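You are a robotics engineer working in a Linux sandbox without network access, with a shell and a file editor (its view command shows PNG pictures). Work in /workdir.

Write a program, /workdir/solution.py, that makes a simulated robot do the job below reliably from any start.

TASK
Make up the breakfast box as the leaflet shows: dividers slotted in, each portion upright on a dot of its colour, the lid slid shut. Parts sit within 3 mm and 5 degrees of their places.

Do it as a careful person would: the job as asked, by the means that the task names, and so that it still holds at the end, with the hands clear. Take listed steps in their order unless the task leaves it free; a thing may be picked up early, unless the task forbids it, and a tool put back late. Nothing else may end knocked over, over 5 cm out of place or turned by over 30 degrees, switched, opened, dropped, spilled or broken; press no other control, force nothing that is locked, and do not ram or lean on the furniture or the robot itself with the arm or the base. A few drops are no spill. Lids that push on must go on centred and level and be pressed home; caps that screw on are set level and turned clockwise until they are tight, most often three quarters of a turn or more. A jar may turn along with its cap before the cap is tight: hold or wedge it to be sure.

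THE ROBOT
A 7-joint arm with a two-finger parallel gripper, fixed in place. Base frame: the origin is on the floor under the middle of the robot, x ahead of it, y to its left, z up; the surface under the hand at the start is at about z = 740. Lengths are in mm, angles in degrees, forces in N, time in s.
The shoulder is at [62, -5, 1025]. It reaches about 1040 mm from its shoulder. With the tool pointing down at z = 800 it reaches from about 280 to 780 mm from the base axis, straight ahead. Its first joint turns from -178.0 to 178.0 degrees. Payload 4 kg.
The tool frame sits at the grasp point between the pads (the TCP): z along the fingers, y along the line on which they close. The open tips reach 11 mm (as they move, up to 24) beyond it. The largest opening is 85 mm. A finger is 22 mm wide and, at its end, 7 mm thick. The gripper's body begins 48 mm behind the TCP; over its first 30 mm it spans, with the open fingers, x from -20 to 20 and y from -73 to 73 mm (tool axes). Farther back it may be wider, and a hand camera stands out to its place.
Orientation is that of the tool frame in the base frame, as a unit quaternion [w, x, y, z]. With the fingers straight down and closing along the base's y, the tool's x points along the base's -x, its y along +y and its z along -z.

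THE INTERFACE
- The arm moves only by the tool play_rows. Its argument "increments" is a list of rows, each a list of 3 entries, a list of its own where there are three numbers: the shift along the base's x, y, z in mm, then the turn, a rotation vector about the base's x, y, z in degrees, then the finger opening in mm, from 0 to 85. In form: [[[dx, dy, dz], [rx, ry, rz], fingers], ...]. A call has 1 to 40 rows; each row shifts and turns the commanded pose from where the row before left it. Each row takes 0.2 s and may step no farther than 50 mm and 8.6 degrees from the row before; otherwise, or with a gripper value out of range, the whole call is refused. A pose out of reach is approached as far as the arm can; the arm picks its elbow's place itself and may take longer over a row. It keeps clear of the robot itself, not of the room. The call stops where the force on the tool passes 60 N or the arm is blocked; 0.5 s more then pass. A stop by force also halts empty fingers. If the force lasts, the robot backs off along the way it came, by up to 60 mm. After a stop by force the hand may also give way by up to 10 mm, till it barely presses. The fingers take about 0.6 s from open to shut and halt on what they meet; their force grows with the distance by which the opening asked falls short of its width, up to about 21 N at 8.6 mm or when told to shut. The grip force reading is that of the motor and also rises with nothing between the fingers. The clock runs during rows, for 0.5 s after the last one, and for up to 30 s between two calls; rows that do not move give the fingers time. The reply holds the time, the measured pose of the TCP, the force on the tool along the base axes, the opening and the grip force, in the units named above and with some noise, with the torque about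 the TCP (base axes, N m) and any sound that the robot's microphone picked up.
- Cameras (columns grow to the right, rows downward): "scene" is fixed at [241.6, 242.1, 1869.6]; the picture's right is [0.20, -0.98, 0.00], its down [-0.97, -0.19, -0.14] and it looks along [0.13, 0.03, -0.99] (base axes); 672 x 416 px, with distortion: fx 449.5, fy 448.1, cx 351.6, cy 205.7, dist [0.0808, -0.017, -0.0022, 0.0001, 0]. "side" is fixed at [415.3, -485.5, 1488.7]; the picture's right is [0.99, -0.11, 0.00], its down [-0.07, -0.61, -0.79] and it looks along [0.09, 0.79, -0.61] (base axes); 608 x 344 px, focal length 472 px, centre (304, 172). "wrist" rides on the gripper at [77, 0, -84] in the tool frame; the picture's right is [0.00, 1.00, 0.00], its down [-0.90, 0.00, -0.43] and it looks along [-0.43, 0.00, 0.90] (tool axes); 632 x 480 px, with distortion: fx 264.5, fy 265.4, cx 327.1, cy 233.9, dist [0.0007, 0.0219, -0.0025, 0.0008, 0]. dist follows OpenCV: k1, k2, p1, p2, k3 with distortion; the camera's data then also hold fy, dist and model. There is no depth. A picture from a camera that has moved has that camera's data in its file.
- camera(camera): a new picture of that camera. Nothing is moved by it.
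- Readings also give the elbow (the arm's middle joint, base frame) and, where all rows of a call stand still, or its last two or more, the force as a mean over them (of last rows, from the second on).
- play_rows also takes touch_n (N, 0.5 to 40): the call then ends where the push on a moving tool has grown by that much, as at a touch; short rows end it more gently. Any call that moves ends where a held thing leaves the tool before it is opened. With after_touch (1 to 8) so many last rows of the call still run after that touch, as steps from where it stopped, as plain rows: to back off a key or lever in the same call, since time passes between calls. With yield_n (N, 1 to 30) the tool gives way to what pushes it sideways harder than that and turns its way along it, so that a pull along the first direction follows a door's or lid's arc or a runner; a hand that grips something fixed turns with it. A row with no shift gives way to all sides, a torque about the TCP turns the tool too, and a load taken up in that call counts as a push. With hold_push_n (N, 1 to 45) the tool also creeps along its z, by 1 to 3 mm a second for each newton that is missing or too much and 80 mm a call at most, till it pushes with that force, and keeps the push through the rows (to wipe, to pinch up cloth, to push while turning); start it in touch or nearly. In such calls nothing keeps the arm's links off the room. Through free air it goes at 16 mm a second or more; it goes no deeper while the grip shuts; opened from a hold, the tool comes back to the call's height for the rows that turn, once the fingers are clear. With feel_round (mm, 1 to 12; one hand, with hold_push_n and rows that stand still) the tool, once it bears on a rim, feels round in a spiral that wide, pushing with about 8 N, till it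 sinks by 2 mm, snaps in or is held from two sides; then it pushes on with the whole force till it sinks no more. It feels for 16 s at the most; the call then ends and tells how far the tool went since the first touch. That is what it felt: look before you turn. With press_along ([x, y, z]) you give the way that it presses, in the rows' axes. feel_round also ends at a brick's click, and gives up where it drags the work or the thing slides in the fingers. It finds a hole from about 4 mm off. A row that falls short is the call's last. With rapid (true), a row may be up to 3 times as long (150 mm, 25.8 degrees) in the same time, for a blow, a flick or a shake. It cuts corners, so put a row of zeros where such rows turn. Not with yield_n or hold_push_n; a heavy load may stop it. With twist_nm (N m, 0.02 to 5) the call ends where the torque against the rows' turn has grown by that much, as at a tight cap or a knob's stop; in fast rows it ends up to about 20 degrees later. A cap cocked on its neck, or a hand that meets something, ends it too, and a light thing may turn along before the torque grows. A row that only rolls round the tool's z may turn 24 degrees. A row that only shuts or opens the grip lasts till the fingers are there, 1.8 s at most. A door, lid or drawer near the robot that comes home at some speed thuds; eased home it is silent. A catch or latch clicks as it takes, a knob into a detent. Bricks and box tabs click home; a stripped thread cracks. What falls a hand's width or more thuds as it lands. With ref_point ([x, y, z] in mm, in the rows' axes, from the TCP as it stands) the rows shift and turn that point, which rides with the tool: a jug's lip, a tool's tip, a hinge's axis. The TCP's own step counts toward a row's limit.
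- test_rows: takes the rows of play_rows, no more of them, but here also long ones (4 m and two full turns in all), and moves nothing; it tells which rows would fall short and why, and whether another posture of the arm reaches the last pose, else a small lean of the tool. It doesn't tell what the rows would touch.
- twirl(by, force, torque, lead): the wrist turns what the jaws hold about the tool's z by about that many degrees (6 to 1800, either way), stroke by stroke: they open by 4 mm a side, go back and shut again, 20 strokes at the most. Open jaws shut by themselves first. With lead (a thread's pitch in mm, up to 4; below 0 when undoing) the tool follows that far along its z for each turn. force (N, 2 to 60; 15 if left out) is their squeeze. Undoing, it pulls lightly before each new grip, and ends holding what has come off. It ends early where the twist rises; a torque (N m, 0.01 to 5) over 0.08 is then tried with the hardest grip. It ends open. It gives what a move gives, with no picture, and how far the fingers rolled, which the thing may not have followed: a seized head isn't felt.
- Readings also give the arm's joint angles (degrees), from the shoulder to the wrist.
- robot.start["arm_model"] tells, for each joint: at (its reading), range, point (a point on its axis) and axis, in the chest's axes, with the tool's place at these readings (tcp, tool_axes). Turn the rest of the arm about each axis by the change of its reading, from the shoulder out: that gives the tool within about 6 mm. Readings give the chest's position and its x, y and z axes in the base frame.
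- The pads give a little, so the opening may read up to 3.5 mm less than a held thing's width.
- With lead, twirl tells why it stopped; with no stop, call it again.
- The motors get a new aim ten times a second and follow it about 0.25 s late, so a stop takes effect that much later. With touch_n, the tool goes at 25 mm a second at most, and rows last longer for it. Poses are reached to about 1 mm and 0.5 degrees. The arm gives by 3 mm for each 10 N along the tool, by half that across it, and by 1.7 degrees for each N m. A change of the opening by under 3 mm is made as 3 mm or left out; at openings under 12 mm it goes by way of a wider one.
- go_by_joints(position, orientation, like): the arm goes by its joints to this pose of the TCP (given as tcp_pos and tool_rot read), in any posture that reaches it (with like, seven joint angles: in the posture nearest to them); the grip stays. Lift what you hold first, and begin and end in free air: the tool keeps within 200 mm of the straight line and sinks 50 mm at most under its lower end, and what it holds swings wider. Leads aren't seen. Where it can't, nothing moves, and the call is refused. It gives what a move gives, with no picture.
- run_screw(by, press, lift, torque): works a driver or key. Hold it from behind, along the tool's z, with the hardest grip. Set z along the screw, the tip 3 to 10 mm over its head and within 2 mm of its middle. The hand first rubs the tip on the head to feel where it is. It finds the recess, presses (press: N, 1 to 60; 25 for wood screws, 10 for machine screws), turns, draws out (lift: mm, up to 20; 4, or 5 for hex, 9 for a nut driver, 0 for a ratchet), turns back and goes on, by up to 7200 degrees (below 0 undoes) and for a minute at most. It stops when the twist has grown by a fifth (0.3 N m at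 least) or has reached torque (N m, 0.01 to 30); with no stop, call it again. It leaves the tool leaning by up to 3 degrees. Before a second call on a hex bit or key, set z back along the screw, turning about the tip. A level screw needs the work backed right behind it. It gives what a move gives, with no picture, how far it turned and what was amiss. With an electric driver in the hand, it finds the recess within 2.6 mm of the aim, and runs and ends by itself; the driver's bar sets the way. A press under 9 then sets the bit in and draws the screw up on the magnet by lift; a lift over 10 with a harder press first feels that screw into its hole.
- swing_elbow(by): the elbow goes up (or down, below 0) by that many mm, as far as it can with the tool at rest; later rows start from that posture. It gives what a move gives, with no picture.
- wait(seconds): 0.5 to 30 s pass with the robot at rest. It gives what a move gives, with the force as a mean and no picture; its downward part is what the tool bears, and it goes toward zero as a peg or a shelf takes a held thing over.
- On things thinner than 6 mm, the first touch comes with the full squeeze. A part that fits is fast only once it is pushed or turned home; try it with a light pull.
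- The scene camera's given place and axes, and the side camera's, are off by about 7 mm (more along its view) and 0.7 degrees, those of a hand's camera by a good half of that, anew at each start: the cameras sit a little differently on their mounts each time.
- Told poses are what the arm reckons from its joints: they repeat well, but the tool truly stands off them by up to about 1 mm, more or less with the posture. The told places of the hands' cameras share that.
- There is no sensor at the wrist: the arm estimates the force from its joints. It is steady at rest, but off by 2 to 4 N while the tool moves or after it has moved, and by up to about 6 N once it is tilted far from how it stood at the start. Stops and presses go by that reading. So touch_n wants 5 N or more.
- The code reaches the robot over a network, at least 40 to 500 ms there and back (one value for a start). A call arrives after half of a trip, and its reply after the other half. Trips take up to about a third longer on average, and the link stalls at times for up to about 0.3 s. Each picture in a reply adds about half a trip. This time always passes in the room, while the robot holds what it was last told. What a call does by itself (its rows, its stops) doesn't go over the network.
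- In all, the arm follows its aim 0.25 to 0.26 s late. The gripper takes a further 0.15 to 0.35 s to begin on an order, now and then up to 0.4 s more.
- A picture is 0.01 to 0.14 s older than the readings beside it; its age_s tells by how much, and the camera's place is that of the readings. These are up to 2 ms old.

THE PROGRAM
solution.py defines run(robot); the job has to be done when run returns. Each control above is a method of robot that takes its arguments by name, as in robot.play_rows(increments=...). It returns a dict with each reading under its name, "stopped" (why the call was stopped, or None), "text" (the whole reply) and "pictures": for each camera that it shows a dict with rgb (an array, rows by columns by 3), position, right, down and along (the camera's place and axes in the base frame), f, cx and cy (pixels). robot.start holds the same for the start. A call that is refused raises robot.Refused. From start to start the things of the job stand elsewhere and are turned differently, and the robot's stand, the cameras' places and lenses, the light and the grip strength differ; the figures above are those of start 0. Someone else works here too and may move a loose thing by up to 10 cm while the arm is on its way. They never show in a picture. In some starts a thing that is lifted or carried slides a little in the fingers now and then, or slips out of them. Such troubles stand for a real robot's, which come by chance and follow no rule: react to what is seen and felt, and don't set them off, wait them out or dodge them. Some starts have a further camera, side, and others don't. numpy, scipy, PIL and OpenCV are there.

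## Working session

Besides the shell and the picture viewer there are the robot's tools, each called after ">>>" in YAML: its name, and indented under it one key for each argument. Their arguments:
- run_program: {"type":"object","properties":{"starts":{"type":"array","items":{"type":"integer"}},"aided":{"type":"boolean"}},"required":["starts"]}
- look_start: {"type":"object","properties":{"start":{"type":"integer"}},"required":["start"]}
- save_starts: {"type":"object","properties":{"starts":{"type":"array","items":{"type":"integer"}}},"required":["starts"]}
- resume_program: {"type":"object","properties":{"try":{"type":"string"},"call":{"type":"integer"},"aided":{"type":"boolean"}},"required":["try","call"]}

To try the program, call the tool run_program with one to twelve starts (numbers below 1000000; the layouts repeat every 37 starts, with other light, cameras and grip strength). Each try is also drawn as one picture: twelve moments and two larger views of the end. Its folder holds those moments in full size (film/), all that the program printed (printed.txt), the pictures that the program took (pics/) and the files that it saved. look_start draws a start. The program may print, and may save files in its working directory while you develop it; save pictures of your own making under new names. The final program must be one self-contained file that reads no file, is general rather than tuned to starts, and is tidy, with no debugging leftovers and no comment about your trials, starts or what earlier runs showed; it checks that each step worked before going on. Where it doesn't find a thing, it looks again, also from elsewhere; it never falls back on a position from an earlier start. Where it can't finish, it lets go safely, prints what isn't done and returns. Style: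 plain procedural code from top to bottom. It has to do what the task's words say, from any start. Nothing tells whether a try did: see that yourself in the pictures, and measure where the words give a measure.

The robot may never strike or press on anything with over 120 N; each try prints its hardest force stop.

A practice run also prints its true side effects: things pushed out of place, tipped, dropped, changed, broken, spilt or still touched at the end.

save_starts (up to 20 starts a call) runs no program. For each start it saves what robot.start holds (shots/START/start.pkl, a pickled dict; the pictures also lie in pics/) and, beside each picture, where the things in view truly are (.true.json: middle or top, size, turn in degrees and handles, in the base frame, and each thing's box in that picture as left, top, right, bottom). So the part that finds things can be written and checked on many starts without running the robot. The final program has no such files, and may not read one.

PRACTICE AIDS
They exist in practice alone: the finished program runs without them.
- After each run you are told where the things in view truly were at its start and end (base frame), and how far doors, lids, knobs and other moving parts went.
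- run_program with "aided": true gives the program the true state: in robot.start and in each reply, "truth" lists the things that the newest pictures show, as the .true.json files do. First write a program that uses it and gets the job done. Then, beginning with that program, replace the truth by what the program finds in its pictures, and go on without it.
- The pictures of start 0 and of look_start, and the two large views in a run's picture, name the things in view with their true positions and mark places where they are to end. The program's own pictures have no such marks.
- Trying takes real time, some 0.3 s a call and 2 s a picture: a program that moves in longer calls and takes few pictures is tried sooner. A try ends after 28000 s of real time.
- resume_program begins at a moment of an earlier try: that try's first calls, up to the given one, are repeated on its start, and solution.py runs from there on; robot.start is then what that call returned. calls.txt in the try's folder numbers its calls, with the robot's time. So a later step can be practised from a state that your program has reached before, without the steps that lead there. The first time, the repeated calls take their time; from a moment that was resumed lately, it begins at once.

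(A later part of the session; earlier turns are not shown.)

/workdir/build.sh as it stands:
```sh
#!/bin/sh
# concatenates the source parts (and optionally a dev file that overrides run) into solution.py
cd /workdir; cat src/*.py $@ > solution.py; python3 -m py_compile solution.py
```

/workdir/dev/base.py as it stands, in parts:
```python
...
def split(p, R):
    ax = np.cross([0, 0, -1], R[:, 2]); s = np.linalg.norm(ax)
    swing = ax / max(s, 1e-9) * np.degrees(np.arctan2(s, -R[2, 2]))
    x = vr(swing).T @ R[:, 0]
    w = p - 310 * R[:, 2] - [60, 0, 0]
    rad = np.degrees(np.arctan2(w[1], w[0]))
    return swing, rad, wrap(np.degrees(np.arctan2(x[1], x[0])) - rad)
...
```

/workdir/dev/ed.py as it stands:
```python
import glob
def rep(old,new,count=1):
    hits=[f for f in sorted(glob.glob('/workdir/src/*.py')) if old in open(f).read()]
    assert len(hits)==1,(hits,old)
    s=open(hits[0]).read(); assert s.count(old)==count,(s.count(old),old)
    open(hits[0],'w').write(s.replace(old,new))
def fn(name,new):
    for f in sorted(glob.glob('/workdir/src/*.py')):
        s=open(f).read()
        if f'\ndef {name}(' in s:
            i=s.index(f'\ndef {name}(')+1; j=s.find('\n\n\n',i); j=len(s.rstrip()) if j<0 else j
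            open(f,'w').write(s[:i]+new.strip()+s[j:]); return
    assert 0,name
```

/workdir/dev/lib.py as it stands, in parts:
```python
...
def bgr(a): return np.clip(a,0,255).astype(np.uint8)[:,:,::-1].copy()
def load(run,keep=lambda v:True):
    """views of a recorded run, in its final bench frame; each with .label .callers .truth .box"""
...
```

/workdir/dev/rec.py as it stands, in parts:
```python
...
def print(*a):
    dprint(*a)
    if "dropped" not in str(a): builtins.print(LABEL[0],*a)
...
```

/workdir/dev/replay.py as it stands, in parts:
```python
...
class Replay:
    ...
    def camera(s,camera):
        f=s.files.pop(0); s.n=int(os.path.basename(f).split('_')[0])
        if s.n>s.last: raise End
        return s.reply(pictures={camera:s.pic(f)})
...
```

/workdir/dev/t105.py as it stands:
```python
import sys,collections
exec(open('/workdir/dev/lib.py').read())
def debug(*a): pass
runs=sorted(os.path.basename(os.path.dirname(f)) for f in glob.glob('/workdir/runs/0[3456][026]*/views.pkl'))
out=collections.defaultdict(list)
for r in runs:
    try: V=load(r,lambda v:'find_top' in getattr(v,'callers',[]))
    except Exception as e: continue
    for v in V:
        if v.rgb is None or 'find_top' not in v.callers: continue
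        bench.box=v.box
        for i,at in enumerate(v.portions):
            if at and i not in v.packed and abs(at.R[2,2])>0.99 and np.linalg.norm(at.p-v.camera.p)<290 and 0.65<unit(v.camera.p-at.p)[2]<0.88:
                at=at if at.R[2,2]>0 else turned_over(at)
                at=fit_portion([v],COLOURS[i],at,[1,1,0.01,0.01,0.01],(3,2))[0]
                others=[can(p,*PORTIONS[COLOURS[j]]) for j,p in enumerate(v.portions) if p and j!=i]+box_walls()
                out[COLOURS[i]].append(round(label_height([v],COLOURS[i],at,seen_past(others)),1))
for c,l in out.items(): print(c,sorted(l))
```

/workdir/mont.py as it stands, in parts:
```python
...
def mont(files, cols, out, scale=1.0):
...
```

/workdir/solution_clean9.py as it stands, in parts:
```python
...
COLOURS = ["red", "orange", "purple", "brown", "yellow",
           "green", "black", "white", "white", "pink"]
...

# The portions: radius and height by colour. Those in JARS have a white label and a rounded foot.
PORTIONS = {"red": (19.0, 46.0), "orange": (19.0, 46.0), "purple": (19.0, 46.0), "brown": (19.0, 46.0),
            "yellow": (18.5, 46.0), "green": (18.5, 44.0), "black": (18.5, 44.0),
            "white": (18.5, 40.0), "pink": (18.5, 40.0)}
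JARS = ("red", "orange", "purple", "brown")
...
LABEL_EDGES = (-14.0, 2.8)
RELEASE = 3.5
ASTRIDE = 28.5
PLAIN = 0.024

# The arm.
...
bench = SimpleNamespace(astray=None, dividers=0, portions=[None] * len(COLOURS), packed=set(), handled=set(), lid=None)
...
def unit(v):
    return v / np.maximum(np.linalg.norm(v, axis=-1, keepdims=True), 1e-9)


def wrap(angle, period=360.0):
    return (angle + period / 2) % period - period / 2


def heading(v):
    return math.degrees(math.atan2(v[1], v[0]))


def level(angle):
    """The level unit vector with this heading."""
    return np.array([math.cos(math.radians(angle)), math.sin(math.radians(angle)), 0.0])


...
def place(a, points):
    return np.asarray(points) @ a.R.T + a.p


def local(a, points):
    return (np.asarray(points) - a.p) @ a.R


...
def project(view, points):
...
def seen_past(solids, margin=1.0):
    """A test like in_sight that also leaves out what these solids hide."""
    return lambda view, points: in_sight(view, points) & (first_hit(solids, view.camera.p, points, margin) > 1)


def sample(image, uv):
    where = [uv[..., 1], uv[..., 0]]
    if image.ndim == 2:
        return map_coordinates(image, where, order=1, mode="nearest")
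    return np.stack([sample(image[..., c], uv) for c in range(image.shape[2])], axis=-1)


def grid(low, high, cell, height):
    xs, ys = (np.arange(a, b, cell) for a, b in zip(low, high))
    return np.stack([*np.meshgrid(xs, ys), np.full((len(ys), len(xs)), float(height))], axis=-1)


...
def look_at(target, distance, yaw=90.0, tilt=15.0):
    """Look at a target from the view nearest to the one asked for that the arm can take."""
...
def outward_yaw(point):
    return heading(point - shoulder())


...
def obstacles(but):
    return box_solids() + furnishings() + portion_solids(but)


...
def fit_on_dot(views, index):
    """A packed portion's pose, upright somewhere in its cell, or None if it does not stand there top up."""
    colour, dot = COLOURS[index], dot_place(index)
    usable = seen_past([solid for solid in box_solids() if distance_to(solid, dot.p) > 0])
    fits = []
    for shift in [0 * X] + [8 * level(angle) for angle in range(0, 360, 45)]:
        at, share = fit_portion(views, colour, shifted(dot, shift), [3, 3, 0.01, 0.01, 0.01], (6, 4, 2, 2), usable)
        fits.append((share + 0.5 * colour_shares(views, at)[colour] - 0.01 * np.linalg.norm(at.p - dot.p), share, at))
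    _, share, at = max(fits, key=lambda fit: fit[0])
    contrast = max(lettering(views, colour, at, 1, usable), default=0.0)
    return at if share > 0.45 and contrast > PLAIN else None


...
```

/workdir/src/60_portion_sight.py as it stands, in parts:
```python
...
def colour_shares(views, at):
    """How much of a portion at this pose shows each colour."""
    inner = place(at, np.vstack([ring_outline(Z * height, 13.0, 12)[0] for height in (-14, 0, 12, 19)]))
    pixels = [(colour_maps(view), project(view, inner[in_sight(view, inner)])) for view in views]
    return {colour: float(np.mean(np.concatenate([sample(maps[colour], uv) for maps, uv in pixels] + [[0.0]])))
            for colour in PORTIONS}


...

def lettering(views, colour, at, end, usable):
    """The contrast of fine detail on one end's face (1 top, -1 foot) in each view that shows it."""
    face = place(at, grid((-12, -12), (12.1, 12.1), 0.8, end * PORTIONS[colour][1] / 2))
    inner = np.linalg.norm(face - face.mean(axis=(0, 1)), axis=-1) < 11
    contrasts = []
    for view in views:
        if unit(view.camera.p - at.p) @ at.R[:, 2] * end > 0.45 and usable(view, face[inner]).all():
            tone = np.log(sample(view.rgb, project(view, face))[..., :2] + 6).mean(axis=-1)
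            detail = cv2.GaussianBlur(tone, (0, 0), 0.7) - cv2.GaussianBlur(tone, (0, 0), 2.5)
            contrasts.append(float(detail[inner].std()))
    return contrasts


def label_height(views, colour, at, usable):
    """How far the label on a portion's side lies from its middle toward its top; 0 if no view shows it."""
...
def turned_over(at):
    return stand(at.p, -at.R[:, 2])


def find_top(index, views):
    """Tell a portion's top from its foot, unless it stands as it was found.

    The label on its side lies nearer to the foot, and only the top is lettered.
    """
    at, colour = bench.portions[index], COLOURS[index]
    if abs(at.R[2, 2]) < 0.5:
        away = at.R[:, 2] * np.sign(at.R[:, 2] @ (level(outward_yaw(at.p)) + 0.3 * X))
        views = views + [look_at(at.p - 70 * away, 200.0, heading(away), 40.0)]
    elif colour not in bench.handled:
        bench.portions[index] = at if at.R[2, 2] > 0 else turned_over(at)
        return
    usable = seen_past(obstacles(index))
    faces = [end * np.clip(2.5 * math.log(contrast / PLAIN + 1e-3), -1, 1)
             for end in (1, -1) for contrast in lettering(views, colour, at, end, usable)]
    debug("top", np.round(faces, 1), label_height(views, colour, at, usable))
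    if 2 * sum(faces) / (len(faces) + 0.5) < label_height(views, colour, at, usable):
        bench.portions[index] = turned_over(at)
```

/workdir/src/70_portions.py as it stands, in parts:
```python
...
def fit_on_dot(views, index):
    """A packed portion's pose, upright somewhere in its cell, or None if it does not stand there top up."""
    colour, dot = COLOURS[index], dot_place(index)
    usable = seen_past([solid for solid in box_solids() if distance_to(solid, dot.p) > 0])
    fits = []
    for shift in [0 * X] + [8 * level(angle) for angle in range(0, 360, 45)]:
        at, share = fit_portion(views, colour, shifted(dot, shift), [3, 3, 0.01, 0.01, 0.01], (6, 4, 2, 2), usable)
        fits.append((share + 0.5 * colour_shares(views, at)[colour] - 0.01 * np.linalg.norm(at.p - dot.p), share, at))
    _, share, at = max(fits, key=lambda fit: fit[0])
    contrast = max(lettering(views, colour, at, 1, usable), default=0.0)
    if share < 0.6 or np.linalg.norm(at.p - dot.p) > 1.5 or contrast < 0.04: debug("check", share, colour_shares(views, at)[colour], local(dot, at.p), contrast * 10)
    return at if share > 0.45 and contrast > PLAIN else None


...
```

```bash
cd /workdir && sed -i 's/if at and i not in v.packed/if at and i not in (v.packed if isinstance(v.packed,set) else range(v.packed))/' dev/t105.py && timeout 560 python3 dev/t105.py
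```

```text
brown [-5.4, -5.4, -5.1, -5.1, -5.0, -5.0, -5.0, 0.0, 0.0, 0.0, 0.0, 0.0, 0.0, 0.0, 0.0, 0.0]
yellow [-1.7, -1.7, -1.7, -1.5, -1.1, -0.9, -0.8, 0.0, 0.0]
white [-2.8, -2.3, -2.2, -2.1, -2.1, -2.0, -2.0, -1.9, -1.9, -1.9, -1.8, -1.6, -1.5, -1.4, -1.4, -1.2, -1.2, -1.1, -0.7, -0.7, 0.0, 0.0, 0.0, 0.0, 0.0, 0.0, 0.0, 0.0, 0.0, 0.0, 0.0, 0.0, 0.0, 0.0]
pink [-3.0, -2.4, -2.0, -1.9, -1.9, -1.9, -1.9, -1.9, -1.8, -1.7, -1.7, -1.7, -1.7, -1.6, -1.5, -1.2, -1.2, -1.1, 0.0, 0.0, 0.0, 0.0, 0.0, 0.0]
green [-3.7, -3.5, -3.4, -3.2, -3.2, -2.8, -2.3, -2.1, 0.0, 0.0, 6.8]
purple [-7.1, -5.2, -5.1, -4.9, 0.0, 0.0, 0.0]
black [-3.4, -3.4, -2.9, -2.2, -2.1, -1.9, -1.5, -1.2, -1.0, -0.9]
orange [-4.7, -4.7, -4.4, -4.4, 0.0]
```

```bash
cd /workdir && cat > /tmp/e.py <<'EOF'
import sys; sys.path.append('/workdir/dev')
from ed import *
rep('''RELEASE = 3.5
ASTRIDE = 28.5
PLAIN = 0.024
''','''PLAIN = {True: 0.024, False: 0.01}
RELEASE = 3.5
ASTRIDE = 28.5
''')
rep("have a white label and a rounded foot.","have a white label and a rounded, glossy foot.")
fn('lettering','''def lettering(views, colour, at, end, usable):
    """The fine detail on one end's face (1 top, -1 foot) in each view that shows it; a plain face stays under 1."""
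    face = place(at, grid((-12, -12), (12.1, 12.1), 0.8, end * PORTIONS[colour][1] / 2))
    inner = np.linalg.norm(face - face.mean(axis=(0, 1)), axis=-1) < 11
    contrasts = []
    for view in views:
        if unit(view.camera.p - at.p) @ at.R[:, 2] * end > 0.45 and usable(view, face[inner]).all():
            tone = np.log(sample(view.rgb, project(view, face)) + 100)
            detail = cv2.GaussianBlur(tone, (0, 0), 0.7) - cv2.GaussianBlur(tone, (0, 0), 2.5)
            contrasts.append(float(detail[inner].std(axis=0).max()) / PLAIN[colour in JARS])
    return contrasts
''')
fn('find_top','''def find_top(index, views):
    """Tell a portion's top from its foot, unless it stands as it was found; in doubt, look from the side.

    The label on its side lies nearer to the foot, and only the top is lettered.
    """
    at, colour, usable = bench.portions[index], COLOURS[index], seen_past(obstacles(index))
    away = level(outward_yaw(at.p))
    if abs(at.R[2, 2]) < 0.5:
        away = at.R[:, 2] * np.sign(at.R[:, 2] @ (away + 0.3 * X))
    else:
        at = bench.portions[index] = at if at.R[2, 2] > 0 else turned_over(at)
        if colour in bench.handled: debug("lettered", np.round(lettering(views, colour, at, 1, usable), 1))
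        if colour not in bench.handled or min(lettering(views, colour, at, 1, usable), default=0.0) > 1.3:
            return
    views = views + [look_at(at.p - 70 * away, 200.0, heading(away), 40.0)]
    faces = [end * np.clip(2.5 * math.log(contrast + 1e-3), -1, 1)
             for end in (1, -1) for contrast in lettering(views, colour, at, end, usable)]
    debug("top", np.round(faces, 1), label_height(views, colour, at, usable))
    if 2 * sum(faces) / (len(faces) + 0.5) < label_height(views, colour, at, usable):
        bench.portions[index] = turned_over(at)
''')
rep("contrast < 0.04: debug(\"check\", share, colour_shares(views, at)[colour], local(dot, at.p), contrast * 10)","contrast < 1.7: debug(\"check\", share, colour_shares(views, at)[colour], local(dot, at.p), contrast)")
rep("share > 0.45 and contrast > PLAIN else None","share > 0.45 and contrast > 1 else None")
EOF
python3 /tmp/e.py; grep -n "PLAIN" src/*.py; tail -30 src/60_portion_sight.py | cat -A | tail -8 | cut -c1-80; python3 final.py; cat dev/pdrops.py
```

```text
src/00_head.py:59:PLAIN = {True: 0.024, False: 0.01}
src/60_portion_sight.py:173:            contrasts.append(float(detail[inner].std(axis=0).max()) / PLAIN[colour in JARS])
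    views = views + [look_at(at.p - 70 * away, 200.0, heading(away), 40.0)]$
    faces = [end * np.clip(2.5 * math.log(contrast + 1e-3), -1, 1)$
             for end in (1, -1) for contrast in lettering(views, colour, at, end
    debug("top", np.round(faces, 1), label_height(views, colour, at, usable))$
    if 2 * sum(faces) / (len(faces) + 0.5) < label_height(views, colour, at, usa
        bench.portions[index] = turned_over(at)$
$
$
undefined set()
lines 2555 long []
SKIP+=['shut_lid']
_put_portion=put_portion; DROPPED=set(); RNG=[]
def put_portion(plan):
    if not RNG: RNG.append(np.random.default_rng(int(abs(arm.camera_error[0])*1e5)))
    if in_box(plan.target) and plan.index not in DROPPED and plan.index in WHICH:
        DROPPED.add(plan.index)
        put=best_hold(COLOURS[plan.index], plan.target, inverse(arm.held.pose), plan.width + RELEASE, obstacles(plan.index), -2.0)
        goal=shifted(put.tool,Z*(TRAVEL-put.tool.p[2])); up=shifted(arm.aim,Z*(TRAVEL-arm.aim.p[2])); move(up)
        rows=rows_to(goal,arm.aim,arm.opening,40.0,8.0); P=up.p+np.cumsum([r[0] for r in rows],axis=0)
        ks=[k for k in range(len(rows)) if in_box(pose(P[min(k+3,len(rows)-1)],np.eye(3)))]
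        k=RNG[0].choice(ks[:max(1,len(ks)-3)]); arm.held=None; w=plan.width+8
        dprint('--- drop',plan.index,k,len(rows),arm.reading['time'])
        play([(s,t,w if n>=k else g) for n,(s,t,g) in enumerate(rows)]); set_fingers(w)
        raise Trouble('dropped')
    return _put_portion(plan)
_take_portion=take_portion
def take_portion(plan):
    at=bench.portions[plan.index]
    if not on_bare_ground(at): debug('take',plan.width,'room',plan.pick.room,'tilt',angle_between(plan.pick.tool.R[:,2],-Z),'tip',place(plan.pick.tool,Z*22)-at.p,'to',plan.target.p,arm.reading['time'])
    _take_portion(plan)
_att=attempt
def attempt(step,*a):
    LABEL[0]=step.__name__[0]+''.join(map(str,a)) if a else step.__name__[:4]
    if step is not pack: return _att(step,*a)
    arm.shunned=[]
    for _ in range(4):
        try: step(*a); return True
        except Trouble as t: print('Trouble',t)
        try: free_hand()
        except Trouble as t: print('Trouble',t); free_hand()
    return False
def debug_truth(i):
    at=bench.portions[i]; c=[(np.linalg.norm(true_pose(t).p-at.p),true_pose(t).p,t['tilt']) for t in TRUTH[0] or [] if NAMES.get(t['name'][:4])==COLOURS[i]]
    if c: _,p,t=min(c,key=lambda a:a[0])
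    if c and (np.linalg.norm(at.p-p)>2 or not on_bare_ground(at)): debug('at',at.p,'err',at.p-p,'tilt',angle_between(at.R[:,2],Z),t,'head',heading(at.R[:,2]))
WHICH=(3,5,6,7,9)
```

```bash
cd /workdir && ./build.sh dev/rec.py && cat show.sh
```

```text
#!/bin/bash
# show.sh RUN [extra grep -v pattern]
grep -v "^s[0-4] \(hover\|check\)\|top \[\|far \|near \|Trouble dropped${2:+\\|$2}" runs/$1/debug.txt | cut -c1-140 | sed 's/play_rows stopped in row//; s/the force on the tool changed by as much/touch/; s/  */ /g'
```

>>> run_program:
  starts: [1034,1039,1040,1041,1042,1043,1044,1045,1046,1047,1048,1049]

```text
start 1034: the program ran to its end; ended at 1450 s after 801 calls; force stops 0; side effects: none; picture: runs/066_start1034/film.png
truly, at the start (base frame, mm): long divider middle [441.0, 385.0, 770.0], turned -45.0 degrees; short divider middle [210.0, 653.0, 770.0], turned 45.0 degrees; short divider middle [240.0, 623.0, 770.0], turned 45.0 degrees; short divider middle [270.0, 593.0, 770.0], turned 45.0 degrees; short divider middle [299.0, 564.0, 770.0], turned 45.0 degrees; strawberry jam jar middle [665.0, 105.0, 772.0], turned 50.0 degrees; marmalade jar middle [846.0, 95.0, 759.0], turned 43.0 degrees; plum jam jar middle [726.0, 165.0, 772.0], turned 42.0 degrees; nut spread jar middle [600.0, 215.0, 772.0], turned -7.0 degrees; biscuit roll middle [700.0, 311.0, 772.0], turned -45.0 degrees; green tea tin middle [634.0, 49.0, 771.0], turned 152.0 degrees; ground coffee tin middle [854.0, 214.0, 771.0], turned 74.0 degrees; creamer tub middle [577.0, 88.0, 769.0], turned -115.0 degrees; creamer tub middle [652.0, 270.0, 769.0], turned 43.0 degrees; sugar drum middle [733.0, -34.0, 760.0], turned -142.0 degrees; sliding lid middle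 [375.0, 318.0, 760.0], turned -45.0 degrees
truly, at the end (base frame, mm): long divider middle [510.0, 454.0, 772.0], turned -45.0 degrees; short divider middle [577.0, 386.0, 772.0], turned 45.0 degrees; short divider middle [533.0, 431.0, 772.0], turned 45.0 degrees; short divider middle [488.0, 477.0, 772.0], turned 45.0 degrees; short divider middle [443.0, 522.0, 772.0], turned 45.0 degrees; strawberry jam jar middle [443.0, 567.0, 778.0], turned -175.0 degrees; marmalade jar middle [488.0, 522.0, 778.0], turned 175.0 degrees; plum jam jar middle [532.0, 476.0, 778.0], turned 177.0 degrees; nut spread jar middle [578.0, 431.0, 778.0], turned 86.0 degrees; biscuit roll middle [624.0, 386.0, 778.0], turned -76.0 degrees; green tea tin middle [399.0, 523.0, 777.0], turned -163.0 degrees; ground coffee tin middle [442.0, 478.0, 777.0], turned -107.0 degrees; creamer tub middle [532.0, 386.0, 775.0], turned 19.0 degrees; creamer tub middle [488.0, 432.0, 775.0], turned 177.0 degrees; sugar drum middle [577.0, 342.0, 775.0], turned -67.0 degrees; sliding lid middle [513.0, 451.0, 818.0], turned -45.0 degrees
p3 Trouble: the brown portion was missed
shut The breakfast box is made up.

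start 1039: the program ran to its end; ended at 1336 s after 706 calls; force stops 0; side effects: none; picture: runs/066_start1039/film.png
truly, at the start (base frame, mm): long divider middle [300.0, 455.0, 770.0], turned -45.0 degrees; short divider middle [69.0, 723.0, 770.0], turned 45.0 degrees; short divider middle [98.0, 694.0, 770.0], turned 45.0 degrees; short divider middle [128.0, 664.0, 770.0], turned 45.0 degrees; short divider middle [158.0, 634.0, 770.0], turned 45.0 degrees; strawberry jam jar middle [664.0, 262.0, 772.0], turned 114.0 degrees; marmalade jar middle [607.0, 67.0, 763.0], turned 19.0 degrees; plum jam jar middle [496.0, 84.0, 772.0], turned 174.0 degrees; nut spread jar middle [664.0, 152.0, 763.0], turned 32.0 degrees; biscuit roll middle [559.0, 382.0, 772.0], turned -45.0 degrees; green tea tin middle [749.0, 204.0, 758.0], turned -140.0 degrees; ground coffee tin middle [617.0, 360.0, 771.0], turned -96.0 degrees; creamer tub middle [608.0, 208.0, 769.0], turned -51.0 degrees; creamer tub middle [431.0, 140.0, 769.0], turned -104.0 degrees; sugar drum middle [524.0, 337.0, 769.0], turned -15.0 degrees; sliding lid middle [233.0, 389.0, 760.0], turned -45.0 degrees
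truly, at the end (base frame, mm): long divider middle [369.0, 525.0, 772.0], turned -45.0 degrees; short divider middle [436.0, 458.0, 772.0], turned 45.0 degrees; short divider middle [392.0, 502.0, 772.0], turned 45.0 degrees; short divider middle [347.0, 548.0, 772.0], turned 45.0 degrees; short divider middle [301.0, 593.0, 772.0], turned 45.0 degrees; strawberry jam jar middle [301.0, 638.0, 778.0], turned -22.0 degrees; marmalade jar middle [346.0, 593.0, 778.0], turned -147.0 degrees; plum jam jar middle [392.0, 547.0, 778.0], turned -96.0 degrees; nut spread jar middle [437.0, 503.0, 778.0], turned 78.0 degrees; biscuit roll middle [483.0, 457.0, 778.0], turned 135.0 degrees; green tea tin middle [256.0, 594.0, 777.0], turned -101.0 degrees; ground coffee tin middle [301.0, 548.0, 777.0], turned -52.0 degrees; creamer tub middle [391.0, 458.0, 775.0], turned 84.0 degrees; creamer tub middle [347.0, 503.0, 775.0], turned 31.0 degrees; sugar drum middle [437.0, 412.0, 775.0], turned 31.0 degrees; sliding lid middle [372.0, 522.0, 818.0], turned -45.0 degrees
shut The breakfast box is made up.

start 1040: the program ran to its end; ended at 1291 s after 727 calls; force stops 0; side effects: none; picture: runs/066_start1040/film.png
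truly, at the start (base frame, mm): long divider middle [406.0, 420.0, 770.0], turned -45.0 degrees; short divider middle [175.0, 688.0, 770.0], turned 45.0 degrees; short divider middle [204.0, 658.0, 770.0], turned 45.0 degrees; short divider middle [234.0, 629.0, 770.0], turned 45.0 degrees; short divider middle [264.0, 599.0, 770.0], turned 45.0 degrees; strawberry jam jar middle [842.0, 145.0, 759.0], turned 38.0 degrees; marmalade jar middle [670.0, 206.0, 772.0], turned 38.0 degrees; plum jam jar middle [692.0, 365.0, 772.0], turned -19.0 degrees; nut spread jar middle [730.0, 136.0, 772.0], turned 121.0 degrees; biscuit roll middle [568.0, 83.0, 772.0], turned 47.0 degrees; green tea tin middle [682.0, -28.0, 762.0], turned -176.0 degrees; ground coffee tin middle [763.0, 227.0, 771.0], turned 124.0 degrees; creamer tub middle [523.0, 170.0, 769.0], turned 92.0 degrees; creamer tub middle [653.0, 310.0, 769.0], turned 164.0 degrees; sugar drum middle [621.0, 55.0, 769.0], turned -28.0 degrees; sliding lid middle [339.0, 353.0, 760.0], turned -45.0 degrees
truly, at the end (base frame, mm): long divider middle [476.0, 490.0, 772.0], turned -45.0 degrees; short divider middle [543.0, 422.0, 772.0], turned 45.0 degrees; short divider middle [498.0, 467.0, 772.0], turned 45.0 degrees; short divider middle [453.0, 512.0, 772.0], turned 45.0 degrees; short divider middle [408.0, 558.0, 772.0], turned 45.0 degrees; strawberry jam jar middle [408.0, 603.0, 778.0], turned -177.0 degrees; marmalade jar middle [454.0, 557.0, 778.0], turned 173.0 degrees; plum jam jar middle [498.0, 512.0, 778.0], turned 25.0 degrees; nut spread jar middle [544.0, 466.0, 778.0], turned -103.0 degrees; biscuit roll middle [588.0, 422.0, 778.0], turned -178.0 degrees; green tea tin middle [364.0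, 558.0, 777.0], turned 170.0 degrees; creamer tub middle [453.0, 467.0, 775.0], turned 137.0 degrees; creamer tub middle [498.0, 423.0, 775.0], turned 118.0 degrees; sugar drum middle [544.0, 376.0, 775.0], turned 16.0 degrees; sliding lid middle [478.0, 486.0, 818.0], turned -45.0 degrees; breakfast box middle [476.0, 490.0, 783.0], turned -45.0 degrees
p5 Trouble: the green portion is no longer where it was
shut The breakfast box is made up.

start 1041: the program ran to its end; ended at 1378 s after 702 calls; force stops 0; side effects: none; picture: runs/066_start1041/film.png
truly, at the start (base frame, mm): long divider middle [335.0, 491.0, 770.0], turned -45.0 degrees; short divider middle [104.0, 759.0, 770.0], turned 45.0 degrees; short divider middle [134.0, 729.0, 770.0], turned 45.0 degrees; short divider middle [163.0, 699.0, 770.0], turned 45.0 degrees; short divider middle [193.0, 670.0, 770.0], turned 45.0 degrees; strawberry jam jar middle [486.0, 273.0, 772.0], turned 101.0 degrees; marmalade jar middle [791.0, 240.0, 759.0], turned -138.0 degrees; plum jam jar middle [542.0, 339.0, 772.0], turned -31.0 degrees; nut spread jar middle [583.0, 382.0, 772.0], turned -52.0 degrees; biscuit roll middle [518.0, 122.0, 772.0], turned -78.0 degrees; green tea tin middle [639.0, 282.0, 771.0], turned 32.0 degrees; ground coffee tin middle [612.0, 144.0, 771.0], turned -16.0 degrees; creamer tub middle [469.0, 180.0, 769.0], turned -166.0 degrees; creamer tub middle [725.0, 190.0, 760.0], turned -77.0 degrees; sugar drum middle [676.0, 352.0, 769.0], turned 49.0 degrees; sliding lid middle [269.0, 424.0, 760.0], turned -45.0 degrees
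truly, at the end (base frame, mm): long divider middle [405.0, 561.0, 772.0], turned -45.0 degrees; short divider middle [473.0, 493.0, 772.0], turned 45.0 degrees; short divider middle [427.0, 539.0, 772.0], turned 45.0 degrees; short divider middle [382.0, 584.0, 772.0], turned 45.0 degrees; short divider middle [337.0, 629.0, 772.0], turned 45.0 degrees; strawberry jam jar middle [337.0, 676.0, 778.0], turned -110.0 degrees; marmalade jar middle [382.0, 629.0, 778.0], turned 94.0 degrees; plum jam jar middle [428.0, 584.0, 778.0], turned 135.0 degrees; nut spread jar middle [472.0, 538.0, 778.0], turned -7.0 degrees; biscuit roll middle [518.0, 493.0, 778.0], turned 146.0 degrees; green tea tin middle [292.0, 629.0, 777.0], turned 77.0 degrees; ground coffee tin middle [338.0, 584.0, 777.0], turned 119.0 degrees; creamer tub middle [383.0, 539.0, 775.0], turned 59.0 degrees; creamer tub middle [428.0, 493.0, 775.0], turned -123.0 degrees; sugar drum middle [473.0, 448.0, 775.0], turned -26.0 degrees; sliding lid middle [407.0, 558.0, 818.0], turned -45.0 degrees
shut The breakfast box is made up.

start 1042: the program ran to its end; ended at 1610 s after 893 calls; force stops 0; side effects: none; picture: runs/066_start1042/film.png
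truly, at the start (base frame, mm): long divider middle [441.0, 455.0, 770.0], turned -45.0 degrees; short divider middle [210.0, 723.0, 770.0], turned 45.0 degrees; short divider middle [240.0, 694.0, 770.0], turned 45.0 degrees; short divider middle [270.0, 664.0, 770.0], turned 45.0 degrees; short divider middle [299.0, 634.0, 770.0], turned 45.0 degrees; strawberry jam jar middle [645.0, 216.0, 772.0], turned -45.0 degrees; marmalade jar middle [689.0, 73.0, 772.0], turned 11.0 degrees; plum jam jar middle [786.0, 106.0, 759.0], turned -131.0 degrees; nut spread jar middle [564.0, 184.0, 772.0], turned -169.0 degrees; biscuit roll middle [706.0, 183.0, 772.0], turned -37.0 degrees; green tea tin middle [875.0, 198.0, 762.0], turned -42.0 degrees; ground coffee tin middle [762.0, 237.0, 771.0], turned -16.0 degrees; creamer tub middle [635.0, 120.0, 769.0], turned -122.0 degrees; creamer tub middle [682.0, 328.0, 769.0], turned -54.0 degrees; sugar drum middle [597.0, 254.0, 769.0], turned -24.0 degrees; sliding lid middle [375.0, 389.0, 760.0], turned -45.0 degrees
truly, at the end (base frame, mm): long divider middle [512.0, 527.0, 772.0], turned -45.0 degrees; short divider middle [581.0, 460.0, 772.0], turned 45.0 degrees; short divider middle [535.0, 504.0, 772.0], turned 45.0 degrees; short divider middle [489.0, 549.0, 772.0], turned 45.0 degrees; short divider middle [444.0, 594.0, 772.0], turned 45.0 degrees; strawberry jam jar middle [444.0, 639.0, 778.0], turned 121.0 degrees; marmalade jar middle [489.0, 594.0, 778.0], turned 72.0 degrees; plum jam jar middle [534.0, 549.0, 778.0], turned 51.0 degrees; nut spread jar middle [580.0, 504.0, 778.0], turned -153.0 degrees; biscuit roll middle [625.0, 460.0, 778.0], turned -142.0 degrees; green tea tin middle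 [399.0, 593.0, 777.0], turned -71.0 degrees; ground coffee tin middle [443.0, 549.0, 777.0], turned 170.0 degrees; creamer tub middle [535.0, 458.0, 775.0], turned 14.0 degrees; creamer tub middle [489.0, 504.0, 775.0], turned 81.0 degrees; sugar drum middle [581.0, 413.0, 775.0], turned -69.0 degrees; sliding lid middle [515.0, 523.0, 818.0], turned -45.0 degrees
p2 Trouble: the purple portion slipped out of the fingers
p6 Trouble: the black portion slipped out of the fingers
shut The breakfast box is made up.

start 1043: the program ran to its end; ended at 1398 s after 813 calls; force stops 0; side effects: none; picture: runs/066_start1043/film.png
truly, at the start (base frame, mm): long divider middle [300.0, 455.0, 770.0], turned -45.0 degrees; short divider middle [69.0, 723.0, 770.0], turned 45.0 degrees; short divider middle [98.0, 694.0, 770.0], turned 45.0 degrees; short divider middle [128.0, 664.0, 770.0], turned 45.0 degrees; short divider middle [158.0, 634.0, 770.0], turned 45.0 degrees; strawberry jam jar middle [663.0, 183.0, 772.0], turned 156.0 degrees; marmalade jar middle [624.0, 370.0, 772.0], turned -144.0 degrees; plum jam jar middle [610.0, 69.0, 759.0], turned -135.0 degrees; nut spread jar middle [482.0, 187.0, 772.0], turned 174.0 degrees; biscuit roll middle [682.0, 288.0, 772.0], turned 104.0 degrees; green tea tin middle [578.0, 214.0, 771.0], turned 1.0 degrees; ground coffee tin middle [772.0, 234.0, 758.0], turned 49.0 degrees; creamer tub middle [549.0, 310.0, 769.0], turned -102.0 degrees; creamer tub middle [437.0, 137.0, 769.0], turned -15.0 degrees; sugar drum middle [466.0, 262.0, 769.0], turned 74.0 degrees; sliding lid middle [199.0, 414.0, 760.0], turned -46.0 degrees
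truly, at the end (base frame, mm): long divider middle [369.0, 525.0, 772.0], turned -45.0 degrees; short divider middle [437.0, 457.0, 772.0], turned 45.0 degrees; short divider middle [392.0, 502.0, 772.0], turned 45.0 degrees; short divider middle [347.0, 548.0, 772.0], turned 45.0 degrees; short divider middle [302.0, 594.0, 772.0], turned 45.0 degrees; strawberry jam jar middle [302.0, 638.0, 778.0], turned -69.0 degrees; marmalade jar middle [347.0, 593.0, 778.0], turned 81.0 degrees; plum jam jar middle [392.0, 547.0, 778.0], turned -57.0 degrees; nut spread jar middle [437.0, 502.0, 778.0], turned 106.0 degrees; biscuit roll middle [482.0, 457.0, 778.0], turned -31.0 degrees; green tea tin middle [257.0, 594.0, 777.0], turned 46.0 degrees; ground coffee tin middle [302.0, 548.0, 777.0], turned -170.0 degrees; creamer tub middle [391.0, 457.0, 775.0], turned 122.0 degrees; creamer tub middle [346.0, 502.0, 775.0], turned -151.0 degrees; sugar drum middle [436.0, 411.0, 775.0], turned -60.0 degrees; sliding lid middle [372.0, 522.0, 818.0], turned -45.0 degrees
p2 Trouble: the brown portion is no longer where it was
shut The breakfast box is made up.

start 1044: the program ran to its end; ended at 1299 s after 753 calls; force stops 0; side effects: none; picture: runs/066_start1044/film.png
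truly, at the start (base frame, mm): long divider middle [371.0, 385.0, 770.0], turned -45.0 degrees; short divider middle [139.0, 653.0, 770.0], turned 45.0 degrees; short divider middle [169.0, 623.0, 770.0], turned 45.0 degrees; short divider middle [199.0, 593.0, 770.0], turned 45.0 degrees; short divider middle [228.0, 564.0, 770.0], turned 45.0 degrees; strawberry jam jar middle [546.0, 42.0, 772.0], turned 47.0 degrees; marmalade jar middle [708.0, 136.0, 772.0], turned -156.0 degrees; plum jam jar middle [629.0, 177.0, 772.0], turned 122.0 degrees; nut spread jar middle [755.0, 56.0, 763.0], turned 134.0 degrees; biscuit roll middle [647.0, 333.0, 772.0], turned -145.0 degrees; green tea tin middle [616.0, 272.0, 771.0], turned 32.0 degrees; ground coffee tin middle [717.0, 281.0, 771.0], turned -99.0 degrees; creamer tub middle [626.0, 16.0, 769.0], turned 179.0 degrees; creamer tub middle [827.0, 142.0, 758.0], turned 44.0 degrees; sugar drum middle [520.0, 137.0, 769.0], turned 109.0 degrees; sliding lid middle [304.0, 318.0, 760.0], turned -45.0 degrees
truly, at the end (base frame, mm): long divider middle [441.0, 455.0, 772.0], turned -45.0 degrees; short divider middle [508.0, 387.0, 772.0], turned 45.0 degrees; short divider middle [463.0, 433.0, 772.0], turned 45.0 degrees; short divider middle [417.0, 478.0, 772.0], turned 45.0 degrees; short divider middle [373.0, 523.0, 772.0], turned 45.0 degrees; strawberry jam jar middle [374.0, 569.0, 778.0], turned -178.0 degrees; marmalade jar middle [418.0, 524.0, 778.0], turned 69.0 degrees; plum jam jar middle [462.0, 478.0, 778.0], turned 167.0 degrees; nut spread jar middle [507.0, 432.0, 778.0], turned -90.0 degrees; biscuit roll middle [553.0, 386.0, 778.0], turned 169.0 degrees; green tea tin middle [327.0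, 524.0, 777.0], turned 167.0 degrees; ground coffee tin middle [371.0, 479.0, 777.0], turned 52.0 degrees; creamer tub middle [462.0, 388.0, 775.0], turned -46.0 degrees; creamer tub middle [417.0, 433.0, 775.0], turned 50.0 degrees; sugar drum middle [508.0, 341.0, 775.0], turned 64.0 degrees; sliding lid middle [443.0, 453.0, 818.0], turned -45.0 degrees
shut The breakfast box is made up.

start 1045: the program ran to its end; ended at 1189 s after 647 calls; force stops 0; side effects: none; picture: runs/066_start1045/film.png
truly, at the start (base frame, mm): long divider middle [300.0, 455.0, 770.0], turned -45.0 degrees; short divider middle [69.0, 723.0, 770.0], turned 45.0 degrees; short divider middle [98.0, 694.0, 770.0], turned 45.0 degrees; short divider middle [128.0, 664.0, 770.0], turned 45.0 degrees; short divider middle [158.0, 634.0, 770.0], turned 45.0 degrees; strawberry jam jar middle [500.0, 180.0, 772.0], turned 133.0 degrees; marmalade jar middle [467.0, 120.0, 772.0], turned 0.0 degrees; plum jam jar middle [602.0, 346.0, 772.0], turned -22.0 degrees; nut spread jar middle [618.0, 82.0, 763.0], turned 65.0 degrees; biscuit roll middle [559.0, 382.0, 772.0], turned -45.0 degrees; green tea tin middle [466.0, 274.0, 771.0], turned 23.0 degrees; ground coffee tin middle [706.0, 245.0, 771.0], turned -71.0 degrees; creamer tub middle [663.0, 137.0, 760.0], turned 152.0 degrees; creamer tub middle [550.0, 298.0, 769.0], turned 164.0 degrees; sugar drum middle [517.0, 69.0, 769.0], turned 66.0 degrees; sliding lid middle [233.0, 389.0, 760.0], turned -45.0 degrees
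truly, at the end (base frame, mm): long divider middle [369.0, 526.0, 772.0], turned -45.0 degrees; short divider middle [436.0, 458.0, 772.0], turned 45.0 degrees; short divider middle [392.0, 503.0, 772.0], turned 45.0 degrees; short divider middle [346.0, 549.0, 772.0], turned 45.0 degrees; short divider middle [302.0, 594.0, 772.0], turned 45.0 degrees; strawberry jam jar middle [302.0, 640.0, 778.0], turned 178.0 degrees; marmalade jar middle [347.0, 594.0, 778.0], turned 133.0 degrees; plum jam jar middle [392.0, 549.0, 778.0], turned 113.0 degrees; nut spread jar middle [436.0, 503.0, 778.0], turned -175.0 degrees; biscuit roll middle [481.0, 458.0, 778.0], turned 180.0 degrees; green tea tin middle [256.0, 595.0, 777.0], turned 158.0 degrees; ground coffee tin middle [301.0, 549.0, 777.0], turned 153.0 degrees; creamer tub middle [345.0, 504.0, 775.0], turned -44.0 degrees; creamer tub middle [390.0, 458.0, 775.0], turned -151.0 degrees; sugar drum middle [436.0, 413.0, 775.0], turned -151.0 degrees; sliding lid middle [372.0, 523.0, 818.0], turned -45.0 degrees
p9 Trouble: the pink portion was missed
shut The breakfast box is made up.

start 1046: the program ran to its end; ended at 1249 s after 741 calls; force stops 0; side effects: none; picture: runs/066_start1046/film.png
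truly, at the start (base frame, mm): long divider middle [335.0, 420.0, 770.0], turned -45.0 degrees; short divider middle [104.0, 688.0, 770.0], turned 45.0 degrees; short divider middle [134.0, 658.0, 770.0], turned 45.0 degrees; short divider middle [163.0, 629.0, 770.0], turned 45.0 degrees; short divider middle [193.0, 599.0, 770.0], turned 45.0 degrees; strawberry jam jar middle [502.0, 82.0, 772.0], turned -83.0 degrees; marmalade jar middle [561.0, 120.0, 772.0], turned 37.0 degrees; plum jam jar middle [675.0, 169.0, 772.0], turned 114.0 degrees; nut spread jar middle [412.0, 145.0, 772.0], turned -34.0 degrees; biscuit roll middle [489.0, 163.0, 772.0], turned 131.0 degrees; green tea tin middle [612.0, 74.0, 771.0], turned 13.0 degrees; ground coffee tin middle [560.0, 204.0, 771.0], turned -82.0 degrees; creamer tub middle [788.0, 179.0, 759.0], turned -142.0 degrees; creamer tub middle [601.0, 355.0, 769.0], turned -149.0 degrees; sugar drum middle [636.0, 304.0, 769.0], turned -106.0 degrees; sliding lid middle [243.0, 349.0, 760.0], turned 132.0 degrees
truly, at the end (base frame, mm): long divider middle [405.0, 490.0, 772.0], turned -45.0 degrees; short divider middle [473.0, 422.0, 772.0], turned 45.0 degrees; short divider middle [427.0, 467.0, 772.0], turned 45.0 degrees; short divider middle [382.0, 512.0, 772.0], turned 45.0 degrees; short divider middle [336.0, 558.0, 772.0], turned 45.0 degrees; strawberry jam jar middle [338.0, 603.0, 778.0], turned 59.0 degrees; marmalade jar middle [382.0, 558.0, 778.0], turned 172.0 degrees; plum jam jar middle [427.0, 513.0, 778.0], turned -156.0 degrees; nut spread jar middle [472.0, 467.0, 778.0], turned 101.0 degrees; biscuit roll middle [517.0, 421.0, 778.0], turned 86.0 degrees; green tea tin middle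 [290.0, 558.0, 777.0], turned -123.0 degrees; ground coffee tin middle [336.0, 513.0, 777.0], turned 53.0 degrees; creamer tub middle [426.0, 422.0, 775.0], turned 116.0 degrees; creamer tub middle [381.0, 468.0, 775.0], turned 76.0 degrees; sugar drum middle [471.0, 377.0, 775.0], turned 30.0 degrees; sliding lid middle [407.0, 487.0, 818.0], turned 135.0 degrees
p0 Trouble: the red portion was missed
shut The breakfast box is made up.

start 1047: the program ran to its end; ended at 1440 s after 777 calls; force stops 0; side effects: none; picture: runs/066_start1047/film.png
truly, at the start (base frame, mm): long divider middle [406.0, 420.0, 770.0], turned -45.0 degrees; short divider middle [175.0, 688.0, 770.0], turned 45.0 degrees; short divider middle [204.0, 658.0, 770.0], turned 45.0 degrees; short divider middle [234.0, 629.0, 770.0], turned 45.0 degrees; short divider middle [264.0, 599.0, 770.0], turned 45.0 degrees; strawberry jam jar middle [564.0, 61.0, 772.0], turned -145.0 degrees; marmalade jar middle [657.0, 131.0, 772.0], turned -108.0 degrees; plum jam jar middle [741.0, 249.0, 772.0], turned 65.0 degrees; nut spread jar middle [499.0, 181.0, 772.0], turned -45.0 degrees; biscuit roll middle [805.0, 137.0, 763.0], turned 120.0 degrees; green tea tin middle [741.0, 49.0, 758.0], turned 49.0 degrees; ground coffee tin middle [680.0, 334.0, 771.0], turned -176.0 degrees; creamer tub middle [535.0, 118.0, 769.0], turned 53.0 degrees; creamer tub middle [555.0, 225.0, 769.0], turned -61.0 degrees; sugar drum middle [867.0, 168.0, 760.0], turned 43.0 degrees; sliding lid middle [310.0, 363.0, 760.0], turned 131.0 degrees
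truly, at the end (base frame, mm): long divider middle [476.0, 490.0, 772.0], turned -45.0 degrees; short divider middle [544.0, 422.0, 772.0], turned 45.0 degrees; short divider middle [498.0, 468.0, 772.0], turned 45.0 degrees; short divider middle [453.0, 513.0, 772.0], turned 45.0 degrees; short divider middle [408.0, 558.0, 772.0], turned 45.0 degrees; strawberry jam jar middle [409.0, 603.0, 778.0], turned -102.0 degrees; marmalade jar middle [454.0, 558.0, 778.0], turned 27.0 degrees; plum jam jar middle [498.0, 512.0, 778.0], turned 169.0 degrees; nut spread jar middle [543.0, 467.0, 778.0], turned 90.0 degrees; biscuit roll middle [589.0, 422.0, 778.0], turned 90.0 degrees; green tea tin middle [363.0, 559.0, 777.0], turned 146.0 degrees; ground coffee tin middle [407.0, 513.0, 777.0], turned -26.0 degrees; creamer tub middle [453.0, 468.0, 775.0], turned 98.0 degrees; creamer tub middle [499.0, 422.0, 775.0], turned -16.0 degrees; sugar drum middle [544.0, 376.0, 775.0], turned 148.0 degrees; sliding lid middle [478.0, 487.0, 818.0], turned 135.0 degrees
s1 Trouble: the divider slipped out of the fingers
shut The breakfast box is made up.

start 1048: the program ran to its end; ended at 1170 s after 662 calls; force stops 0; side effects: none; picture: runs/066_start1048/film.png
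truly, at the start (base frame, mm): long divider middle [335.0, 491.0, 770.0], turned -45.0 degrees; short divider middle [104.0, 759.0, 770.0], turned 45.0 degrees; short divider middle [134.0, 729.0, 770.0], turned 45.0 degrees; short divider middle [163.0, 699.0, 770.0], turned 45.0 degrees; short divider middle [193.0, 670.0, 770.0], turned 45.0 degrees; strawberry jam jar middle [530.0, 218.0, 772.0], turned -31.0 degrees; marmalade jar middle [742.0, 176.0, 763.0], turned -26.0 degrees; plum jam jar middle [513.0, 148.0, 772.0], turned -162.0 degrees; nut spread jar middle [585.0, 111.0, 772.0], turned -108.0 degrees; biscuit roll middle [594.0, 417.0, 772.0], turned -45.0 degrees; green tea tin middle [675.0, 253.0, 771.0], turned 79.0 degrees; ground coffee tin middle [654.0, 349.0, 771.0], turned -112.0 degrees; creamer tub middle [648.0, 177.0, 769.0], turned 26.0 degrees; creamer tub middle [549.0, 337.0, 769.0], turned -132.0 degrees; sugar drum middle [595.0, 285.0, 769.0], turned 45.0 degrees; sliding lid middle [269.0, 424.0, 760.0], turned -45.0 degrees
truly, at the end (base frame, mm): long divider middle [405.0, 562.0, 772.0], turned -45.0 degrees; short divider middle [473.0, 493.0, 772.0], turned 45.0 degrees; short divider middle [428.0, 539.0, 772.0], turned 45.0 degrees; short divider middle [382.0, 584.0, 772.0], turned 45.0 degrees; short divider middle [337.0, 629.0, 772.0], turned 45.0 degrees; strawberry jam jar middle [337.0, 674.0, 778.0], turned -13.0 degrees; marmalade jar middle [383.0, 630.0, 778.0], turned 19.0 degrees; plum jam jar middle [428.0, 584.0, 778.0], turned 124.0 degrees; nut spread jar middle [473.0, 539.0, 778.0], turned 117.0 degrees; biscuit roll middle [519.0, 494.0, 778.0], turned -180.0 degrees; green tea tin middle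 [292.0, 629.0, 777.0], turned 124.0 degrees; ground coffee tin middle [337.0, 585.0, 777.0], turned 24.0 degrees; creamer tub middle [383.0, 539.0, 775.0], turned 165.0 degrees; creamer tub middle [428.0, 493.0, 775.0], turned 4.0 degrees; sugar drum middle [473.0, 450.0, 775.0], turned -31.0 degrees; sliding lid middle [408.0, 559.0, 818.0], turned -45.0 degrees
p9 Trouble: the pink portion was missed
shut The breakfast box is made up.

start 1049: the program ran to its end; ended at 1570 s after 902 calls; force stops 0; side effects: none; picture: runs/066_start1049/film.png
truly, at the start (base frame, mm): long divider middle [300.0, 385.0, 770.0], turned -45.0 degrees; short divider middle [69.0, 653.0, 770.0], turned 45.0 degrees; short divider middle [98.0, 623.0, 770.0], turned 45.0 degrees; short divider middle [128.0, 593.0, 770.0], turned 45.0 degrees; short divider middle [158.0, 564.0, 770.0], turned 45.0 degrees; strawberry jam jar middle [628.0, 26.0, 763.0], turned 46.0 degrees; marmalade jar middle [677.0, 248.0, 772.0], turned 173.0 degrees; plum jam jar middle [713.0, 100.0, 759.0], turned -136.0 degrees; nut spread jar middle [435.0, 177.0, 772.0], turned 32.0 degrees; biscuit roll middle [610.0, 312.0, 772.0], turned -134.0 degrees; green tea tin middle [494.0, 238.0, 771.0], turned -140.0 degrees; ground coffee tin middle [769.0, 123.0, 762.0], turned -116.0 degrees; creamer tub middle [526.0, 131.0, 769.0], turned 168.0 degrees; creamer tub middle [564.0, 195.0, 769.0], turned 78.0 degrees; sugar drum middle [477.0, 52.0, 769.0], turned 85.0 degrees; sliding lid middle [233.0, 318.0, 760.0], turned -45.0 degrees
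truly, at the end (base frame, mm): long divider middle [368.0, 455.0, 772.0], turned -45.0 degrees; short divider middle [436.0, 388.0, 772.0], turned 45.0 degrees; short divider middle [391.0, 432.0, 772.0], turned 45.0 degrees; short divider middle [345.0, 478.0, 772.0], turned 45.0 degrees; short divider middle [300.0, 523.0, 772.0], turned 45.0 degrees; strawberry jam jar middle [300.0, 569.0, 778.0], turned -102.0 degrees; marmalade jar middle [346.0, 523.0, 778.0], turned -54.0 degrees; plum jam jar middle [390.0, 478.0, 778.0], turned 42.0 degrees; nut spread jar middle [436.0, 433.0, 778.0], turned 122.0 degrees; biscuit roll middle [482.0, 388.0, 778.0], turned -89.0 degrees; green tea tin middle [254.0, 523.0, 777.0], turned 85.0 degrees; ground coffee tin middle [301.0, 479.0, 777.0], turned 139.0 degrees; creamer tub middle [346.0, 433.0, 775.0], turned -57.0 degrees; creamer tub middle [390.0, 387.0, 775.0], turned -147.0 degrees; sugar drum middle [436.0, 343.0, 775.0], turned -155.0 degrees; sliding lid middle [371.0, 453.0, 818.0], turned -45.0 degrees
p2 Trouble: the fingers met something beside the purple portion
p2 Trouble: the purple portion slipped out of the fingers
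shut The breakfast box is made up.
```

```bash
cd /workdir; python3 - <<'EOF'
exec(open('/workdir/dev/lib.py').read())
V=[v for v in load('066_start1040',lambda v:v.label=='chec') if v.rgb is not None]
ims=[bgr(V[1].rgb),bgr(V[3].rgb)]
for r in ('066_start1046','066_start1045'):
    V=[v for v in load(r,lambda v:v.label=='shut') if v.rgb is not None]
    ims+=[bgr(V[0].rgb),bgr(V[-1].rgb)]
mont([ims[k] for k in (0,2,4,1,3,5)],3,'v/a.png')
import collections
for f in sorted(glob.glob('shots/*/pics/000_scene.true.json')):
    T=json.load(open(f))['things']; l=[t for t in T if 'lid' in t['name']]
    if l and abs(wrap(l[0]['yaw']-T[0]['yaw']))>20: print(f.split('/')[1],l[0])
EOF
```

```text
10 {'name': 'sliding lid', 'centre': [243.0, 349.0, 760.0], 'size': [324.0, 131.0, 23.0], 'yaw': 132.0, 'tilt': 0, 'foot_top_z': [749.0, 772.0], 'box': [337, 197, 412, 304]}
1009 {'name': 'sliding lid', 'centre': [243.0, 349.0, 760.0], 'size': [324.0, 131.0, 23.0], 'yaw': 132.0, 'tilt': 0, 'foot_top_z': [749.0, 772.0], 'box': [302, 127, 442, 215]}
1010 {'name': 'sliding lid', 'centre': [310.0, 363.0, 760.0], 'size': [324.0, 131.0, 23.0], 'yaw': 131.0, 'tilt': 0, 'foot_top_z': [749.0, 772.0], 'box': [250, 233, 381, 293]}
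11 {'name': 'sliding lid', 'centre': [310.0, 363.0, 760.0], 'size': [324.0, 131.0, 23.0], 'yaw': 131.0, 'tilt': 0, 'foot_top_z': [749.0, 772.0], 'box': [293, 201, 403, 304]}
23 {'name': 'sliding lid', 'centre': [313.0, 369.0, 760.0], 'size': [324.0, 131.0, 23.0], 'yaw': 138.0, 'tilt': 0, 'foot_top_z': [749.0, 772.0], 'box': [236, 148, 360, 237]}
```

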